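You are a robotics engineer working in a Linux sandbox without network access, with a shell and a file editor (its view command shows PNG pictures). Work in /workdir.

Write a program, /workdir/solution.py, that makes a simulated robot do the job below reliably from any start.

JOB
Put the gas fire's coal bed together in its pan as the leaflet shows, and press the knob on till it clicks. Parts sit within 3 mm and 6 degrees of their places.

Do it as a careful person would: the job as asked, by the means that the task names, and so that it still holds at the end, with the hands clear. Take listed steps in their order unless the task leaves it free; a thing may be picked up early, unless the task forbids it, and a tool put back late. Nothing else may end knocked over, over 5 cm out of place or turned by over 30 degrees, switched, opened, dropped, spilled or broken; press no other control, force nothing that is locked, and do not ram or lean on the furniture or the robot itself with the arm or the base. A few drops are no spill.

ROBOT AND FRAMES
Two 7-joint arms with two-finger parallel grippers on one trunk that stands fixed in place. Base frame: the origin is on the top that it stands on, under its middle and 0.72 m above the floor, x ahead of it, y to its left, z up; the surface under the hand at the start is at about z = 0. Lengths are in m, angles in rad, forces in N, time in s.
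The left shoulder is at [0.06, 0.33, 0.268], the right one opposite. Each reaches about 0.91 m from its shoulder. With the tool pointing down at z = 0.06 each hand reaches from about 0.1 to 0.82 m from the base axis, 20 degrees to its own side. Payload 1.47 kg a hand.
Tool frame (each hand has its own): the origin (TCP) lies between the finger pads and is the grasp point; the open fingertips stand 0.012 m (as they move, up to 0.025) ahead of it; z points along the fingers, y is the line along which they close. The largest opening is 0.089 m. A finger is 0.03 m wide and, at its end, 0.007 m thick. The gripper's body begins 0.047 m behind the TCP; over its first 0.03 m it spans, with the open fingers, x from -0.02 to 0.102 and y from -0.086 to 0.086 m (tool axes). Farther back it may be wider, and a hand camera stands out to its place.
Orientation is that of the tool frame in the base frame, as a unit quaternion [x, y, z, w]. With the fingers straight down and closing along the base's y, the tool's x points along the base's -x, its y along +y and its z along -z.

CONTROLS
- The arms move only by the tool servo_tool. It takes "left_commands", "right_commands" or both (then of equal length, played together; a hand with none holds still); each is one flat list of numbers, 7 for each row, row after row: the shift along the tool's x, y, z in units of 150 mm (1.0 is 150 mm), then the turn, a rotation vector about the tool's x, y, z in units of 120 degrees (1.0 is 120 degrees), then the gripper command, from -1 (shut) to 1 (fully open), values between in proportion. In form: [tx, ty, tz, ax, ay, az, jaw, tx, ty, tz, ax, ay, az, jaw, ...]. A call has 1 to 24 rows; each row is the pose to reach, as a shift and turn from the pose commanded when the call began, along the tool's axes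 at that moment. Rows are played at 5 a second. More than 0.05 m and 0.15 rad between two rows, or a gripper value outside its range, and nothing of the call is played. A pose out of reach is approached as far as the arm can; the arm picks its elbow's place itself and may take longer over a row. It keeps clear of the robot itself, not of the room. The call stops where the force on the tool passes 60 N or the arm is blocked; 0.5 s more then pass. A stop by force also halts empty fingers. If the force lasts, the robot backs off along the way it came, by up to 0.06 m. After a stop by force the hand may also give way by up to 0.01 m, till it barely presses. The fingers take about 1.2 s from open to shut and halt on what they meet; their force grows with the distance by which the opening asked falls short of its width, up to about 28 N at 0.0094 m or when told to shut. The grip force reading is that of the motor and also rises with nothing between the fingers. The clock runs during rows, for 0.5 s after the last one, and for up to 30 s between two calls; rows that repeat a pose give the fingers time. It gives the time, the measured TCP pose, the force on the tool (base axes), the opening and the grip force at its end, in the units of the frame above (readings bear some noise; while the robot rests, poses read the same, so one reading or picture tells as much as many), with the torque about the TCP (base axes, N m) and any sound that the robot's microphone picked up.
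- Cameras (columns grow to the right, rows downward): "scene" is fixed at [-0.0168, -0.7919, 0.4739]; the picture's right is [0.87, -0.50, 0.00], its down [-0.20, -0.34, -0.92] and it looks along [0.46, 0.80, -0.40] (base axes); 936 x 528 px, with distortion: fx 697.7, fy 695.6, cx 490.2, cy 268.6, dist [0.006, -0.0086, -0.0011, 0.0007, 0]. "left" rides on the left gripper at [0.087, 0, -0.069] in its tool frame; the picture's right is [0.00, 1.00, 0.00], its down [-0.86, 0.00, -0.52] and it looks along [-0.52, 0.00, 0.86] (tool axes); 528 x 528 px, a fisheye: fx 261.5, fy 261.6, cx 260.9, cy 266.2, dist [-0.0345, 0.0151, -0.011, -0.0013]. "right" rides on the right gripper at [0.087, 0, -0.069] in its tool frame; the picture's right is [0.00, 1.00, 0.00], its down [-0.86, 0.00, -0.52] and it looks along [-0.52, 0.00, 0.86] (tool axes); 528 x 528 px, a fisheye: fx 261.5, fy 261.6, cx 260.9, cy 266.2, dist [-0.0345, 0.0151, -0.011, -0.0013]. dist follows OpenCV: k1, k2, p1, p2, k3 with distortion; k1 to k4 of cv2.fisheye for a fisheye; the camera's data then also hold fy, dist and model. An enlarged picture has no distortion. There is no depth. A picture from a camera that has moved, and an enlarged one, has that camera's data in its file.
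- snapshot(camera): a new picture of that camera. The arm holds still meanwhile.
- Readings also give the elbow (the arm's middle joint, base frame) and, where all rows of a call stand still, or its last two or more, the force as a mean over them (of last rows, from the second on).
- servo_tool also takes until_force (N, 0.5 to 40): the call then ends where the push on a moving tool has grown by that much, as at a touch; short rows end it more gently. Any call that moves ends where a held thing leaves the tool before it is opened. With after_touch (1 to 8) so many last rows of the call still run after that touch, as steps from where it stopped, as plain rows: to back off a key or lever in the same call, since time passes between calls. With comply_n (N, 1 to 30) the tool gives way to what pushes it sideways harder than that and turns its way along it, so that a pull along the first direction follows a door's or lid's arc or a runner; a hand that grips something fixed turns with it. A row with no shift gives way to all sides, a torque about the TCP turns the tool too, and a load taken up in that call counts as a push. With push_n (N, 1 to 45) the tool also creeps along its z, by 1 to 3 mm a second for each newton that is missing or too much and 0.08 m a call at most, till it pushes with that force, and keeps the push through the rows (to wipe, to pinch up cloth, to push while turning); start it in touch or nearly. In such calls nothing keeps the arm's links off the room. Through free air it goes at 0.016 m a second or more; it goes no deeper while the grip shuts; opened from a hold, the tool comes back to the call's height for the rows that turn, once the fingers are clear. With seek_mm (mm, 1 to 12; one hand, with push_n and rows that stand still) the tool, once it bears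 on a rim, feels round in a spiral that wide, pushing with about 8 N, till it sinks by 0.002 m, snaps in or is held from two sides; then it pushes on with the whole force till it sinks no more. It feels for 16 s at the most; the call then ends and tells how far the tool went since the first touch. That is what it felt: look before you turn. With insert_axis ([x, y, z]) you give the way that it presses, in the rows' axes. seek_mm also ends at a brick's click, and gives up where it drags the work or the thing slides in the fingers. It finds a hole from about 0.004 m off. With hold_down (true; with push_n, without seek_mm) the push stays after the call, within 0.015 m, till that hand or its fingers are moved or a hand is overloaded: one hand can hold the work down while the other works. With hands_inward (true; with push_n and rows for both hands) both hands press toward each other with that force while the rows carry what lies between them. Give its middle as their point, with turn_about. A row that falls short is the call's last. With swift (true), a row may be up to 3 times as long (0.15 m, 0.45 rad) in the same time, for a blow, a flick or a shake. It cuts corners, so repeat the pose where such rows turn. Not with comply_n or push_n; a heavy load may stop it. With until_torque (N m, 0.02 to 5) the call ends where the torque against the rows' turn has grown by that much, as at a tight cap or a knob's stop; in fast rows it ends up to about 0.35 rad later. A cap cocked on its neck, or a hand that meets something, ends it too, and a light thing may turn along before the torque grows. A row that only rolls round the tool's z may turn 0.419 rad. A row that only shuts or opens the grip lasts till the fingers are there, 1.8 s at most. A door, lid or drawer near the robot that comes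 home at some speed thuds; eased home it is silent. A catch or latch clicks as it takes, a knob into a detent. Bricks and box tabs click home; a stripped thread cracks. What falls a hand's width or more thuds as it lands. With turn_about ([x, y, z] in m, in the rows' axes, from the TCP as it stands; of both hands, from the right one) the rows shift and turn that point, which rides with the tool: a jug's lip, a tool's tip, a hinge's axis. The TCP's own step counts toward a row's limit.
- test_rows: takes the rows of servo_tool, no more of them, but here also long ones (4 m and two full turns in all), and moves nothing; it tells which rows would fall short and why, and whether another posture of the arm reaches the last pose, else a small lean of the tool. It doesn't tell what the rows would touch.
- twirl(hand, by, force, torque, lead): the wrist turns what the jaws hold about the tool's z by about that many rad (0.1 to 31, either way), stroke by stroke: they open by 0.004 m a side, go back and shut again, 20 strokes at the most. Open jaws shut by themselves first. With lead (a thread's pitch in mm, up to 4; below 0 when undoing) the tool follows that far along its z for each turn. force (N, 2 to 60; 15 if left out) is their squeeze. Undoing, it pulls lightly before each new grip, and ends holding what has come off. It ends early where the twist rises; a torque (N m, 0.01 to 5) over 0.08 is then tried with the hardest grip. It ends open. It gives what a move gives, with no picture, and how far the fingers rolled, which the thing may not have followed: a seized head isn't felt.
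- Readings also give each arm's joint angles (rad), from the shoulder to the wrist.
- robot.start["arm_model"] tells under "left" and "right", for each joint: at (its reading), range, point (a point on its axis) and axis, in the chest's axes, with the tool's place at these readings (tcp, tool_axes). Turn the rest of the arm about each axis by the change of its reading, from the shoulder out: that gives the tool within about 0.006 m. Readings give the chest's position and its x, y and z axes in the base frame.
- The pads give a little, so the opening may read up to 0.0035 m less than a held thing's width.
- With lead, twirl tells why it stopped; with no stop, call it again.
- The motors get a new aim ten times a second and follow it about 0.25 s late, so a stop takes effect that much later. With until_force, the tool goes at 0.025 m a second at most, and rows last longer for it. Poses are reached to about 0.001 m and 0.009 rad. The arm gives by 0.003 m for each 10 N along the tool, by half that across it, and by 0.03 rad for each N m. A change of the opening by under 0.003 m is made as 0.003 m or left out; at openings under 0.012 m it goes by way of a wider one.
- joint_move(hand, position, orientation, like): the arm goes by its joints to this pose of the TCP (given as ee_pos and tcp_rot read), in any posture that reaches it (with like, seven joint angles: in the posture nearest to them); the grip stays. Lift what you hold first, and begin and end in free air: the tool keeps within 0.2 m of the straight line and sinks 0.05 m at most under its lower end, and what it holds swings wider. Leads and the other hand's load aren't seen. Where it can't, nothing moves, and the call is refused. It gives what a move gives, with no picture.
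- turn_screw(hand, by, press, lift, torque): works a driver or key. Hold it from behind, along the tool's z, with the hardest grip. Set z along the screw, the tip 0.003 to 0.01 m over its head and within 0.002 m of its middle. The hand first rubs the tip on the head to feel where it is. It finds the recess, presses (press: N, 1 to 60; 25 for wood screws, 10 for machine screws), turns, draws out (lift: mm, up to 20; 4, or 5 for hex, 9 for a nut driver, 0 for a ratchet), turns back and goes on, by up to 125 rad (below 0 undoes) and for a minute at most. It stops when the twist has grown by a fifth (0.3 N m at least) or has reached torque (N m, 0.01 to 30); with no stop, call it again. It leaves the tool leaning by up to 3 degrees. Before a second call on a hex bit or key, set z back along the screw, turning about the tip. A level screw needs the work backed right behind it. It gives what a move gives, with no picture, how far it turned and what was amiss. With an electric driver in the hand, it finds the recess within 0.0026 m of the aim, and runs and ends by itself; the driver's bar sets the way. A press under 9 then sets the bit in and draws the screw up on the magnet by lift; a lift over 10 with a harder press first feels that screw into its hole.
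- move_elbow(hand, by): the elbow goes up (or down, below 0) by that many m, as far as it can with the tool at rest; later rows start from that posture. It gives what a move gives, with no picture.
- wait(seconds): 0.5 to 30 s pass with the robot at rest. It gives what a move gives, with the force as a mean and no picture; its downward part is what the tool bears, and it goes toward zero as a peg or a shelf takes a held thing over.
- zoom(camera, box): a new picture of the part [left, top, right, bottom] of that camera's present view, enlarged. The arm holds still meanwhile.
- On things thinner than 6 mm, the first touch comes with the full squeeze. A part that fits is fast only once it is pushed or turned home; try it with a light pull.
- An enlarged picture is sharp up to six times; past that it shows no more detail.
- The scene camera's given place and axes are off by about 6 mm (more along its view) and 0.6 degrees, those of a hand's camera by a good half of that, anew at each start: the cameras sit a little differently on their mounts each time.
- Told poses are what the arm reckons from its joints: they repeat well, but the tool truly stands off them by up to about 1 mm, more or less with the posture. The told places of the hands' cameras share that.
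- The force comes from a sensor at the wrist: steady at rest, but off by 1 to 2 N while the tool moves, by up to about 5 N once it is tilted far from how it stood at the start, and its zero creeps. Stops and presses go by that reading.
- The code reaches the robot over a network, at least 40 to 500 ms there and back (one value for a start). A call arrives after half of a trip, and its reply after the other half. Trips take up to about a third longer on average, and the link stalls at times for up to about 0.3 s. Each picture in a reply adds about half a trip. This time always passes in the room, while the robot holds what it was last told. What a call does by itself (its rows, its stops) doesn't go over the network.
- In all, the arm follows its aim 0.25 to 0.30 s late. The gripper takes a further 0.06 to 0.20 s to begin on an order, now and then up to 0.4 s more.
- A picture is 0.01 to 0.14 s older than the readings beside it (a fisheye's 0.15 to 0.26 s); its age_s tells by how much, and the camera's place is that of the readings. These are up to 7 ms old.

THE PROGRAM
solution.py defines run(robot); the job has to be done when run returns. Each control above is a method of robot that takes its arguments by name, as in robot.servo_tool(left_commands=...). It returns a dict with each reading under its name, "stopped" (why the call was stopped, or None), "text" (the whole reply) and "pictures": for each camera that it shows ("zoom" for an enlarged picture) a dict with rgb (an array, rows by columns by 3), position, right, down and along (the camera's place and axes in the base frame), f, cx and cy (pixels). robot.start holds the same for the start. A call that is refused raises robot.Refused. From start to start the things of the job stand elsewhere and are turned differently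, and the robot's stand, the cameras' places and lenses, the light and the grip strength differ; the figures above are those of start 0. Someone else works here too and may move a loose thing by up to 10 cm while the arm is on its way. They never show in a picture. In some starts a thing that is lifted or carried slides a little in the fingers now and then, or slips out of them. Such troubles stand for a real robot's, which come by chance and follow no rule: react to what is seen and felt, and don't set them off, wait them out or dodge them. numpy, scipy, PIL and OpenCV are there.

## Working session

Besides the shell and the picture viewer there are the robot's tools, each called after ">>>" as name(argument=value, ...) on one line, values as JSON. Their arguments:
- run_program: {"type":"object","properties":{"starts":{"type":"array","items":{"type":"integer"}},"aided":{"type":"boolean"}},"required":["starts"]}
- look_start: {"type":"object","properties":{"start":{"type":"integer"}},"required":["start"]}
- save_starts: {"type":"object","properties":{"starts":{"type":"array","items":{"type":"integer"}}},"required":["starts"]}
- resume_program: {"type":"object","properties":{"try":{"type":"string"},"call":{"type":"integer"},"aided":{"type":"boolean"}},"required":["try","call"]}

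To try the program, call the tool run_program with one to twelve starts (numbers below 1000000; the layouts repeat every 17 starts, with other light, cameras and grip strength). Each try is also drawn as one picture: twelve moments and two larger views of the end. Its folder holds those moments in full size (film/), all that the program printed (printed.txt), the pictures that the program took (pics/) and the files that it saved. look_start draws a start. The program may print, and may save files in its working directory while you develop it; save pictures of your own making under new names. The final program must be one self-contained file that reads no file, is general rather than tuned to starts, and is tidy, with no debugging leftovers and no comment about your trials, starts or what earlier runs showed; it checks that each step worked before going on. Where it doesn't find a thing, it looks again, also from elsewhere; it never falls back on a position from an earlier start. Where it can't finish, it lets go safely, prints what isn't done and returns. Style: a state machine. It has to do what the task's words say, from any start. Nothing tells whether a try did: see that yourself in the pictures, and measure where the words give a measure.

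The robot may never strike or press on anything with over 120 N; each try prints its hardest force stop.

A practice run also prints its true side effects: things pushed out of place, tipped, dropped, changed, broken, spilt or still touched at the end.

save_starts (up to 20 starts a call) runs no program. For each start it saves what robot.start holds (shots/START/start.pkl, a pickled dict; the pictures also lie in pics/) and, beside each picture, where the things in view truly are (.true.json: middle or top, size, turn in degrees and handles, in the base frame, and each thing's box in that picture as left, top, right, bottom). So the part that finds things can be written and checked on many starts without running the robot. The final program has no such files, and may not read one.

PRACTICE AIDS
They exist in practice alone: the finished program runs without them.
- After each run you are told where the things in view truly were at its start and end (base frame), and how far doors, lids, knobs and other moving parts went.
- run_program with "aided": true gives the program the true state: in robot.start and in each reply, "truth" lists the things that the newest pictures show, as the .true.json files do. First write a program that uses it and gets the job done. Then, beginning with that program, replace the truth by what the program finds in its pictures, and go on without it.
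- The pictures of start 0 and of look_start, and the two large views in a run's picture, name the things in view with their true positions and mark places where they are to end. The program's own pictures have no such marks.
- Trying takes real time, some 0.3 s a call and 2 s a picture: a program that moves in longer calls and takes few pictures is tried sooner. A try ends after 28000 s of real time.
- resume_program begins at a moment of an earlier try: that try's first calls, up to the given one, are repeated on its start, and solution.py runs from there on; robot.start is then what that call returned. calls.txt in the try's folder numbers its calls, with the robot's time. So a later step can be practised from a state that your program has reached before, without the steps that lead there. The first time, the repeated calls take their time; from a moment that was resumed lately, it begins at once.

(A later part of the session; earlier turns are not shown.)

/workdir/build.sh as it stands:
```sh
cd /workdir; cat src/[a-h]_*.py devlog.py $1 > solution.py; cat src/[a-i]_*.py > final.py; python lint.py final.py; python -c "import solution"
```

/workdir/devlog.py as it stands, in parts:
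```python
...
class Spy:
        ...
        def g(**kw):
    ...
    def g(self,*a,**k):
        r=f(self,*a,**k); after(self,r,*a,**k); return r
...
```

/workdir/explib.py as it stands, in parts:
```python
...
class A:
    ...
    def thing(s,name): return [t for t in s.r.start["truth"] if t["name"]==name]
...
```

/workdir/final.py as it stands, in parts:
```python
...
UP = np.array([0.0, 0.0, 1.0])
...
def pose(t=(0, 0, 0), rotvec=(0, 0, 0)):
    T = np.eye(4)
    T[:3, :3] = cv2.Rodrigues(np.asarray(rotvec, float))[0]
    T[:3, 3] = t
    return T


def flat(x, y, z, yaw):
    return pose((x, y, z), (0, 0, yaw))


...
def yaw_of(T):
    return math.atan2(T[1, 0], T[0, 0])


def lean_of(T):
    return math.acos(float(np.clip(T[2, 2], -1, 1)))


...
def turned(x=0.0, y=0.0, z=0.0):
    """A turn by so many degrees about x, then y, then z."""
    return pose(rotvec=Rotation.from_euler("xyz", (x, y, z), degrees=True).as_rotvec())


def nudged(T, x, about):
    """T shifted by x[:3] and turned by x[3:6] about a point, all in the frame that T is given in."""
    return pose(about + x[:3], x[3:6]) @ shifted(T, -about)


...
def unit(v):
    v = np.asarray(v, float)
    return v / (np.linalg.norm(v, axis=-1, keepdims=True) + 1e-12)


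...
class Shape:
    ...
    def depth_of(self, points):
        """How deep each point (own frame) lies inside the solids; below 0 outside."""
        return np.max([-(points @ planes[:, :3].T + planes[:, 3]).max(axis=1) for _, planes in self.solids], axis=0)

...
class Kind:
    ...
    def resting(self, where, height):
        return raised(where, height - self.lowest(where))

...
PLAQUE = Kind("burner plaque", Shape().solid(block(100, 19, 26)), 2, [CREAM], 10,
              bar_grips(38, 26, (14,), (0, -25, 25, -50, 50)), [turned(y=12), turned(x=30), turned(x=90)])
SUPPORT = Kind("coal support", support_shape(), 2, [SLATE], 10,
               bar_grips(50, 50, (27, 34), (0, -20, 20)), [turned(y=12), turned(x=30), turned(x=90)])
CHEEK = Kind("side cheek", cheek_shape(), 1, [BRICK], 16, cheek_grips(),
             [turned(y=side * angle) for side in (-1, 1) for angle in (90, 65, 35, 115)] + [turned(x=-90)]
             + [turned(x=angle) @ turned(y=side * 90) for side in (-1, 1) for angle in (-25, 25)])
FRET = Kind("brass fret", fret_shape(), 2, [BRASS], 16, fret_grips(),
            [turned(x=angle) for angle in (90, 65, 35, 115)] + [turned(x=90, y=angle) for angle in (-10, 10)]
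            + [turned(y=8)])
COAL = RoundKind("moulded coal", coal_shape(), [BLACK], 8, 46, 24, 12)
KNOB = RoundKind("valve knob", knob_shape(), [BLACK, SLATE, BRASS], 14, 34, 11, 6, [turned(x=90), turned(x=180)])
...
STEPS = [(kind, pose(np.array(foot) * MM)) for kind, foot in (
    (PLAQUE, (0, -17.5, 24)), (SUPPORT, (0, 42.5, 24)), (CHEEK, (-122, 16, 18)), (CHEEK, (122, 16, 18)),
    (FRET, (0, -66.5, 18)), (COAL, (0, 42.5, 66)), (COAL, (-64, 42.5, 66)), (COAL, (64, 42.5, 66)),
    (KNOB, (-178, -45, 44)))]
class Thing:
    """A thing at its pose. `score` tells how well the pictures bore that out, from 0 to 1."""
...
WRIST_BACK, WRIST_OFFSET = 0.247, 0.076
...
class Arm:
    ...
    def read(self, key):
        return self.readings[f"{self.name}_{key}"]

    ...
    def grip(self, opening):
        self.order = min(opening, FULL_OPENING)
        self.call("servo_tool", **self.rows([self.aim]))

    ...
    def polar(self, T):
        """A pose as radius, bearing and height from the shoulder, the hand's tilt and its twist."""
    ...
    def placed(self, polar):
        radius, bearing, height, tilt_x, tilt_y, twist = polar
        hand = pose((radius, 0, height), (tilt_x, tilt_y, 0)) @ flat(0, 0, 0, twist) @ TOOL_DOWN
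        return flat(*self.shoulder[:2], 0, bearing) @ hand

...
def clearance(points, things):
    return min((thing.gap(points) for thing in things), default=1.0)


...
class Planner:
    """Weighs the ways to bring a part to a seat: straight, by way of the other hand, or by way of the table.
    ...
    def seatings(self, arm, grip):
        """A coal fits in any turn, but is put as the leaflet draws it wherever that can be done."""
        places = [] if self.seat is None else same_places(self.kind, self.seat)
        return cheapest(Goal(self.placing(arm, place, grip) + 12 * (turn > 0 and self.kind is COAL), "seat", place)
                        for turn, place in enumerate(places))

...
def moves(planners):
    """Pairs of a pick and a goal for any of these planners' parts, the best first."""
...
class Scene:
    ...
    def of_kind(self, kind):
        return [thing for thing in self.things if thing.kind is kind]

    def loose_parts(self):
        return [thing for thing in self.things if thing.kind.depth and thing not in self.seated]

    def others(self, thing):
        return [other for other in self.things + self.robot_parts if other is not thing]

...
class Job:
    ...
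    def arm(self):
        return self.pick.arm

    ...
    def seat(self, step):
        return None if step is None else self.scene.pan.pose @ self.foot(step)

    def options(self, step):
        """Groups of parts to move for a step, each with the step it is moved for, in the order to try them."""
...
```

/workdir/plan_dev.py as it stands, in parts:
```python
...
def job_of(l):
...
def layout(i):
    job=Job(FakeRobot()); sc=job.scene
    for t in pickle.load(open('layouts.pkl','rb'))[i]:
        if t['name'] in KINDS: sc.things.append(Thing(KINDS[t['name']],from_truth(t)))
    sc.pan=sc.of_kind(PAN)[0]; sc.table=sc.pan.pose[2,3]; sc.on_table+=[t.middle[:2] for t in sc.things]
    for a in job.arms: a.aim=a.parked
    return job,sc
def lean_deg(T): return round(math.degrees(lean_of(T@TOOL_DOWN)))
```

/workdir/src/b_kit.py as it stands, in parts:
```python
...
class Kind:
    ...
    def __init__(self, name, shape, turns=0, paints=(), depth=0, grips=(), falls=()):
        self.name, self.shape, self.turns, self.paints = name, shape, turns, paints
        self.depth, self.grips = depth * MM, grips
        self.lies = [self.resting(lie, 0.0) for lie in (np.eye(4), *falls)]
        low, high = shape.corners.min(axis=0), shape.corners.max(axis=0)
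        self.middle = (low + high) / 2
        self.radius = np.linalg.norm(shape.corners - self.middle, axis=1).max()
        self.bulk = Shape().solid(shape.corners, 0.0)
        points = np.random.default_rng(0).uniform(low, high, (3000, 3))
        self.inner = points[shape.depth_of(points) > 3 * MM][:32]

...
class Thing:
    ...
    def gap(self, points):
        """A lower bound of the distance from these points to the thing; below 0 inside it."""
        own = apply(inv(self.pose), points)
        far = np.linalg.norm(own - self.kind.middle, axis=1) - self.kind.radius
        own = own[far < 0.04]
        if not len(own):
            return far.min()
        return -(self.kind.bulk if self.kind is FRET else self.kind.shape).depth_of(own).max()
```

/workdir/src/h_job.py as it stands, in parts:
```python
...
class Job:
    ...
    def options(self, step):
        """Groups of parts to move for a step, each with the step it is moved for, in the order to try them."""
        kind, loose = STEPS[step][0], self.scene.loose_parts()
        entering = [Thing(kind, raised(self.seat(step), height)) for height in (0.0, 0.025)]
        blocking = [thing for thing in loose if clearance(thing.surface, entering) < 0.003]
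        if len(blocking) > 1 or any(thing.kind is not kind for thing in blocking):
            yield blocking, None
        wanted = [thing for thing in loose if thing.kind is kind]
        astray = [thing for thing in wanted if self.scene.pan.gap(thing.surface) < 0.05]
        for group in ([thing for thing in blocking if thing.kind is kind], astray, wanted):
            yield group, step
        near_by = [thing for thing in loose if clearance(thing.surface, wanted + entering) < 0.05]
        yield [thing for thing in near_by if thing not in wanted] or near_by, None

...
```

```bash
cd /workdir && cat > t15.py <<'EOF'
from plan_dev import *
job,sc=layout(11)
for t in sc.things: print(t.kind.name,t.middle, round(math.degrees(yaw_of(t.pose))))
EOF
python t15.py
cat > t16.py <<'EOF'
from plan_dev import *
import time
rng=np.random.default_rng(int(sys.argv[1]))
for trial in range(int(sys.argv[2])):
    i=rng.choice([k for k in range(17) if k!=11]); job,sc=layout(i); upto=rng.choice([0,1,2,3,4,4,5,6,7,8,8]); t0=time.time()
    for step in range(upto):
        t=[t for t in sc.loose_parts() if t.kind is STEPS[step][0]][0]; t.pose=job.seat(step); sc.seated.append(t); job.placed[step]=t
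    kind=STEPS[upto][0]; ts=[t for t in sc.loose_parts() if t.kind is kind]; t=ts[0]
    for o in ts[1:]: sc.things.remove(o)
    lie={PLAQUE:[turned(x=90),turned(x=180)],SUPPORT:[turned(x=90),turned(x=180)],CHEEK:[turned(y=90),turned(y=-90),turned(x=-90)],FRET:[turned(x=90)],KNOB:[turned(x=90),turned(x=180)],COAL:[pose(rotvec=Rotation.random(1,rng).as_rotvec()[0])]}[kind]
    lie=lie[rng.integers(len(lie))]; p0=t.middle
    while True:
        p=p0+(sc.pan.middle-p0)*rng.uniform()+rng.normal(0,0.06,3); T=kind.resting(flat(p[0],p[1],0,rng.uniform(-3.2,3.2))@lie,sc.table)
        if clearance(Thing(kind,T).surface,sc.others(t))>0.003 and p[0]>0.1: break
    t.pose=T; out=[]
    for k in range(6):
        for group,job.step in job.options(upto):
            m=next(moves([Planner(sc,x,job.seat(job.step)) for x in group]),None)
            if m: break
        if not m: out.append('NONE'); break
        job.pick,goal=m; x=job.part
        out.append('%s%s %s %.0f+%.0f lean %d>%d tilt %.0f'%('' if x is t else x.kind.name+' ',job.arm.name[0],goal.way,m[0].cost,goal.cost,lean_deg(x.pose@m[0].grip.tool),lean_deg(goal.place@m[0].grip.tool),math.degrees(lean_of(goal.place))))
        if goal.way!='table': break
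        x.pose=goal.place
        if x.kind is not COAL or lean_of(x.pose)<0.4:
            axes=np.vstack([x.pose[:3,:3].T,-x.pose[:3,:3].T]); u=axes[axes[:,2].argmax()]
            x.pose=x.kind.resting(nudged(x.pose,np.r_[0,0,0,unit(np.cross(u,UP))*math.acos(min(1,u[2]))],x.middle),sc.table)
    print(i,kind.name[-6:],'tilt %.0f'%math.degrees(lean_of(T)),'gap %.0f'%(1000*clearance(Thing(kind,T).surface,sc.others(t))),T[:2,3].round(2),' | '.join(out),'%.0fs'%(time.time()-t0),flush=True)
EOF
(python t16.py 0 18 > b1.txt 2>&1 &  python t16.py 1 18 > b2.txt 2>&1; wait); cat b1.txt b2.txt
```

```text
burner pan [0.38  0.182 0.02 ] -87
burner plaque [0.297 0.425 0.004] -6
coal support [0.256 0.527 0.016] 1
moulded coal [ 0.48  -0.08   0.012] -98
moulded coal [ 0.421 -0.147  0.012] -10
moulded coal [ 0.505 -0.244  0.012] 38
brass fret [ 0.346 -0.146  0.035] -96
valve knob [0.235 0.245 0.002] 179
leaflet [0.619 0.167 0.123] -95
fret stand [ 0.346 -0.146  0.002] -96
14 d coal tilt 100 gap 95 [ 0.55 -0.3 ] r table 6+44 lean 60>40 tilt 0 | r seat 1+4 lean 0>0 tilt 0 2s
13 s fret tilt 90 gap 43 [0.24 0.12] r hand 1+39 lean 0>45 tilt 46 2s
16  cheek tilt 90 gap 10 [0.23 0.06] r hand 1+37 lean 0>45 tilt 45 1s
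16 upport tilt 90 gap 11 [0.32 0.56] l hand 3+39 lean 25>45 tilt 45 4s
10 s fret tilt 90 gap 11 [0.38 0.02] r hand 18+36 lean 15>47 tilt 45 0s
15  cheek tilt 90 gap 73 [ 0.15 -0.2 ] l hand 7+43 lean 0>45 tilt 45 2s
9 s fret tilt 90 gap 32 [0.27 0.02] r hand 1+39 lean 0>45 tilt 46 2s
8  cheek tilt 90 gap 15 [ 0.28 -0.15] r seat 9+4 lean 29>61 tilt 0 0s
7 d coal tilt 148 gap 22 [ 0.49 -0.22] r table 5+62 lean 45>40 tilt 63 | l seat 4+19 lean 30>33 tilt 0 5s
10 s fret tilt 90 gap 13 [0.28 0.14] r hand 1+39 lean 0>45 tilt 46 2s
8  cheek tilt 90 gap 15 [ 0.23 -0.17] r hand 0+37 lean 0>45 tilt 45 4s
10 d coal tilt 90 gap 73 [ 0.57 -0.02] l table 0+52 lean 0>60 tilt 30 | l seat 3+4 lean 30>0 tilt 0 5s
5 e knob tilt 180 gap 64 [0.21 0.04] r table 4+68 lean 30>58 tilt 92 | l table 1+56 lean 0>40 tilt 50 | r table 1+51 lean 0>60 tilt 30 | r seat 1+1 lean 0>0 tilt 0 4s
14 s fret tilt 90 gap 11 [ 0.34 -0.16] l hand 7+36 lean 0>45 tilt 46 2s
12  cheek tilt 90 gap 8 [ 0.28 -0.07] l hand 1+37 lean 0>45 tilt 45 4s
9 e knob tilt 90 gap 5 [0.15 0.36] NONE 0s
15 d coal tilt 105 gap 67 [ 0.57 -0.12] r table 6+46 lean 60>40 tilt 5 | r seat 1+4 lean 0>0 tilt 0 2s
14  cheek tilt 90 gap 16 [ 0.31 -0.15] l hand 1+37 lean 0>45 tilt 45 3s
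7 s fret tilt 90 gap 45 [ 0.19 -0.12] l hand 1+36 lean 0>45 tilt 46 2s
16 plaque tilt 90 gap 28 [0.2  0.49] l hand 3+40 lean 25>45 tilt 45 2s
5 plaque tilt 90 gap 10 [0.34 0.05] r hand 0+42 lean 0>45 tilt 45 6s
10 s fret tilt 90 gap 5 [ 0.47 -0.09] r hand 1+39 lean 0>45 tilt 46 2s
3 d coal tilt 79 gap 56 [ 0.53 -0.28] r seat 5+12 lean 45>34 tilt 0 1s
8  cheek tilt 90 gap 25 [ 0.23 -0.02] l hand 1+40 lean 0>45 tilt 45 4s
7 d coal tilt 80 gap 14 [ 0.44 -0.28] r table 8+48 lean 15>40 tilt 26 | r seat 2+7 lean 15>11 tilt 0 7s
16 plaque tilt 90 gap 5 [0.36 0.52] l hand 3+40 lean 25>45 tilt 45 2s
0 upport tilt 180 gap 56 [0.34 0.61] NONE 0s
0  cheek tilt 90 gap 59 [ 0.22 -0.11] r seat 10+7 lean 54>36 tilt 0 0s
6 s fret tilt 90 gap 22 [ 0.53 -0.34] r hand 1+39 lean 0>45 tilt 46 1s
8 plaque tilt 180 gap 71 [0.5  0.39] coal support l table 0+48 lean 0>0 tilt 0 | coal support r table 1+47 lean 0>0 tilt 0 | coal support r table 1+47 lean 0>0 tilt 0 | coal support r table 1+47 lean 0>0 tilt 0 | coal support r table 1+47 lean 0>0 tilt 0 | coal support r table 1+47 lean 0>0 tilt 0 4s
7 d coal tilt 122 gap 12 [ 0.45 -0.16] r table 6+74 lean 0>13 tilt 108 | l table 4+48 lean 30>61 tilt 17 | r seat 1+4 lean 0>0 tilt 0 4s
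4 d coal tilt 111 gap 41 [ 0.53 -0.04] r table 4+52 lean 30>59 tilt 23 | l seat 1+4 lean 0>0 tilt 0 2s
2 s fret tilt 90 gap 11 [ 0.3 -0.2] l hand 1+36 lean 0>45 tilt 46 2s
8 e knob tilt 180 gap 12 [0.24 0.14] l table 7+65 lean 60>40 tilt 80 | r seat 4+5 lean 30>60 tilt 0 1s
13  cheek tilt 90 gap 29 [0.29 0.08] r seat 6+12 lean 54>36 tilt 0 0s
13 s fret tilt 90 gap 32 [ 0.35 -0.06] r hand 0+39 lean 0>45 tilt 46 3s
```

```bash
cd /workdir && python - <<'EOF'
p='/workdir/src/b_kit.py'; s=open(p).read()
s=s.replace('''        self.middle = (low + high) / 2
''','''        self.middle, self.half_size = (low + high) / 2, (high - low) / 2
''')
s=s.replace('''        far = np.linalg.norm(own - self.kind.middle, axis=1) - self.kind.radius
''','''        far = (np.abs(own - self.kind.middle) - self.kind.half_size).max(axis=1)
''')
s=s.replace('''        return -(self.kind.bulk if self.kind is FRET else self.kind.shape).depth_of(own).max()''','''        return -(self.kind.bulk if self.kind is FRET else self.kind.shape).depth_of(own).max()''')
open(p,'w').write(s)
p='/workdir/src/h_job.py'; s=open(p).read()
s=s.replace("wanted + entering) < 0.05]","wanted + entering) < 0.035]").replace("pan.gap(thing.surface) < 0.05]","pan.gap(thing.surface) < 0.02]")
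open(p,'w').write(s)
EOF
cat > rep.py <<'EOF'
import sys,glob,re
for d in sorted(glob.glob('runs/'+sys.argv[1]+'*')):
    L=open(d+'/dev.txt').read().split('\n'); print('==',d[5:],re.sub(r"elbows.*?\}","",L[-2])[:190]); state=''; lastn=''
    for l in L[:-2]:
        if l and not l.startswith(' '): state=l
        show=any(k in l for k in('TRUTH','not held','travel failed','REFUSED','sits False','recheck False','Traceback','Error','thud','calib left False','calib right False','STOPPED','TAKE FAILED','HUNT','pan False','GOAL hand','GOAL table','step None'))
        m=re.search(r'held (\S+) slid \[(.*?)\] \[(.*?)\] err \[(.*?)\] tilt (\d+)/(\d+)',l)
        if m:
            sl=[float(x) for x in m[2].split()]; er=[float(x) for x in m[4].split()]
            if max(map(abs,er))>3.8 or abs(int(m[5])-int(m[6]))>2 or float(m[1])<0.5 or (len(sys.argv)>2 and max(map(abs,sl))>3): show=True
        m=re.search(r'closer \D+ (\S+) at .*lean (\d+)',l)
        if m and (float(m[1])<0.6 or int(m[2])>0): show=True
        m=re.search(r'-> (\w+) miss (\d+)',l)
        if m and m[1]!='align' and int(m[2])>2: show=True
        m=re.search(r'sits True \D+ (\S+) ',l)
        if m and float(m[1])<0.5: show=True
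        if show: print('  ',' '.join(state.split()[:3])[:20],'|',re.sub(r'np.float64|array|  +',' ',l.strip())[:160])
EOF
sh build.sh
```

```text
(no output)
```

>>> run_program(starts=[118,124,115], aided=true)

```text
start 118: the program ran to its end; ended at 1750 s after 1184 calls; force stops 0; side effects: none; picture: runs/018_start118/film.png
truly, at the start (base frame, m): burner pan middle [0.38, 0.289, 0.02], turned -97.0 degrees; burner plaque middle [0.28, 0.535, 0.004], turned -4.0 degrees; coal support middle [0.304, 0.664, 0.016], turned 35.0 degrees; moulded coal middle [0.497, 0.058, 0.013], turned -83.0 degrees; moulded coal middle [0.501, -0.008, 0.013], turned 2.0 degrees; moulded coal middle [0.506, -0.098, 0.013], turned 81.0 degrees; side cheek middle [0.209, -0.028, 0.049], turned -120.0 degrees; side cheek middle [0.179, -0.08, 0.049], turned -120.0 degrees; brass fret middle [0.379, -0.07, 0.036], turned -90.0 degrees; valve knob middle [0.217, 0.306, 0.002], turned -140.0 degrees; fret stand middle [0.379, -0.07, 0.002], turned -90.0 degrees; gas fire leaflet middle [0.624, 0.332, 0.124], turned -90.0 degrees; cheek rack middle [0.194, -0.054, 0.002], turned -120.0 degrees; short pine tree middle [0.472, 0.871, 0.067], turned -90.0 degrees
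truly, at the end (base frame, m): burner pan middle [0.38, 0.289, 0.02], turned -97.0 degrees; burner plaque middle [0.358, 0.261, 0.028], turned -97.0 degrees; coal support middle [0.418, 0.254, 0.04], turned -97.0 degrees; moulded coal middle [0.497, 0.058, 0.013], turned -83.0 degrees; moulded coal middle [0.501, -0.008, 0.013], turned 2.0 degrees; moulded coal middle [0.506, -0.098, 0.013], turned 81.0 degrees; side cheek middle [0.407, 0.378, 0.059], turned -97.0 degrees; side cheek middle [0.378, 0.136, 0.059], turned -97.0 degrees; brass fret middle [0.311, 0.65, 0.028], turned 59.0 degrees; valve knob middle [0.217, 0.306, 0.002], turned -140.0 degrees; cedar slat middle [0.323, -0.584, 0.068], turned -90.0 degrees; cedar slat middle [0.368, -0.584, 0.068], turned -90.0 degrees; cedar slat middle [0.413, -0.584, 0.068], turned -90.0 degrees; cedar slat middle [0.458, -0.584, 0.068], turned -90.0 degrees; slat rack middle [0.413, -0.584, 0.005], turned -90.0 degrees; cedar slat middle [0.503, -0.584, 0.068], turned -90.0 degrees
Not finished: the brass fret would not go into its place. Not in place: brass fret, moulded coal, moulded coal, moulded coal, valve knob. The knob has not clicked on.

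start 124: the program ran to its end; ended at 1705 s after 1082 calls; force stops 0; side effects: none; picture: runs/018_start124/film.png
truly, at the start (base frame, m): burner pan middle [0.426, -0.137, 0.02], turned -89.0 degrees; burner plaque middle [0.312, 0.112, 0.004], turned -9.0 degrees; coal support middle [0.253, 0.221, 0.016], turned -22.0 degrees; moulded coal middle [0.536, -0.374, 0.012], turned -83.0 degrees; moulded coal middle [0.465, -0.432, 0.012], turned -6.0 degrees; moulded coal middle [0.484, -0.534, 0.012], turned 27.0 degrees; side cheek middle [0.226, -0.52, 0.049], turned -86.0 degrees; side cheek middle [0.231, -0.58, 0.049], turned -86.0 degrees; brass fret middle [0.366, -0.482, 0.035], turned -96.0 degrees; valve knob middle [0.219, 0.0, 0.002], turned -167.0 degrees; cheek rack middle [0.228, -0.55, 0.002], turned -86.0 degrees; gas fire leaflet middle [0.647, -0.104, 0.123], turned -94.0 degrees; cedar slat middle [0.27, -0.994, 0.067], turned -94.0 degrees; cedar slat middle [0.315, -0.997, 0.067], turned -94.0 degrees; fret stand middle [0.366, -0.482, 0.002], turned -96.0 degrees; cedar slat middle [0.36, -1.0, 0.067], turned -94.0 degrees
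truly, at the end (base frame, m): burner pan middle [0.427, -0.137, 0.02], turned -89.0 degrees; burner plaque middle [0.409, -0.168, 0.028], turned -89.0 degrees; coal support middle [0.469, -0.167, 0.04], turned -89.0 degrees; moulded coal middle [0.536, -0.374, 0.012], turned -83.0 degrees; moulded coal middle [0.465, -0.432, 0.012], turned -6.0 degrees; moulded coal middle [0.484, -0.534, 0.012], turned 27.0 degrees; side cheek middle [0.442, -0.046, 0.059], turned -89.0 degrees; side cheek middle [0.445, -0.289, 0.059], turned -89.0 degrees; brass fret middle [0.281, 0.17, 0.027], turned 29.0 degrees; valve knob middle [0.219, 0.0, 0.002], turned -167.0 degrees; cheek rack middle [0.228, -0.55, 0.002], turned -86.0 degrees; fretwork beam middle [0.382, 0.542, 0.021], turned -94.0 degrees; verandah post middle [0.447, 0.538, 0.07], turned -94.0 degrees; verandah post middle [0.443, 0.468, 0.07], turned -94.0 degrees; fret stand middle [0.365, -0.482, 0.002], turned -96.0 degrees; post rack middle [0.457, 0.537, 0.004], turned -94.0 degrees
Not finished: the brass fret would not go into its place. Not in place: brass fret, moulded coal, moulded coal, moulded coal, valve knob. The knob has not clicked on.

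start 115: the program ran to its end; ended at 770 s after 406 calls; force stops 0; side effects: none; picture: runs/018_start115/film.png
truly, at the start (base frame, m): burner pan middle [0.347, 0.287, 0.019], turned -85.0 degrees; burner plaque middle [0.258, 0.529, 0.003], turned 3.0 degrees; coal support middle [0.358, 0.668, 0.015], turned 5.0 degrees; moulded coal middle [0.545, 0.064, 0.011], turned -105.0 degrees; moulded coal middle [0.564, -0.014, 0.011], turned -30.0 degrees; moulded coal middle [0.537, -0.112, 0.011], turned 91.0 degrees; side cheek middle [0.15, -0.052, 0.048], turned -55.0 degrees; side cheek middle [0.184, -0.101, 0.048], turned -55.0 degrees; brass fret middle [0.412, -0.059, 0.035], turned -86.0 degrees; valve knob middle [0.155, 0.34, 0.001], turned -180.0 degrees; fret stand middle [0.412, -0.059, 0.001], turned -86.0 degrees; verandah post middle [0.368, 0.888, 0.069], turned -88.0 degrees; short pine tree middle [0.444, 0.877, 0.066], turned -88.0 degrees; verandah post middle [0.365, 0.958, 0.069], turned -88.0 degrees; gas fire leaflet middle [0.576, 0.358, 0.123], turned -89.0 degrees; cheek rack middle [0.167, -0.077, 0.001], turned -55.0 degrees
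truly, at the end (base frame, m): burner pan middle [0.347, 0.287, 0.019], turned -85.0 degrees; burner plaque middle [0.332, 0.255, 0.027], turned -85.0 degrees; coal support middle [0.391, 0.261, 0.039], turned -85.0 degrees; moulded coal middle [0.391, 0.261, 0.077], turned -85.0 degrees; moulded coal middle [0.385, 0.324, 0.077], turned -85.0 degrees; moulded coal middle [0.398, 0.197, 0.077], turned -82.0 degrees; side cheek middle [0.376, 0.137, 0.058], turned -85.0 degrees; side cheek middle [0.354, 0.38, 0.058], turned -85.0 degrees; brass fret middle [0.284, 0.251, 0.045], turned -85.0 degrees; valve knob middle [0.155, 0.34, 0.001], turned -180.0 degrees; cedar slat middle [0.356, -0.583, 0.067], turned -88.0 degrees; cedar slat middle [0.401, -0.581, 0.067], turned -88.0 degrees; cedar slat middle [0.446, -0.58, 0.067], turned -88.0 degrees; cedar slat middle [0.491, -0.578, 0.067], turned -88.0 degrees; slat rack middle [0.446, -0.58, 0.004], turned -88.0 degrees; cedar slat middle [0.536, -0.576, 0.067], turned -88.0 degrees
Not finished: there is no way to take the valve knob to its place. Not in place: valve knob. The knob has not clicked on.
```

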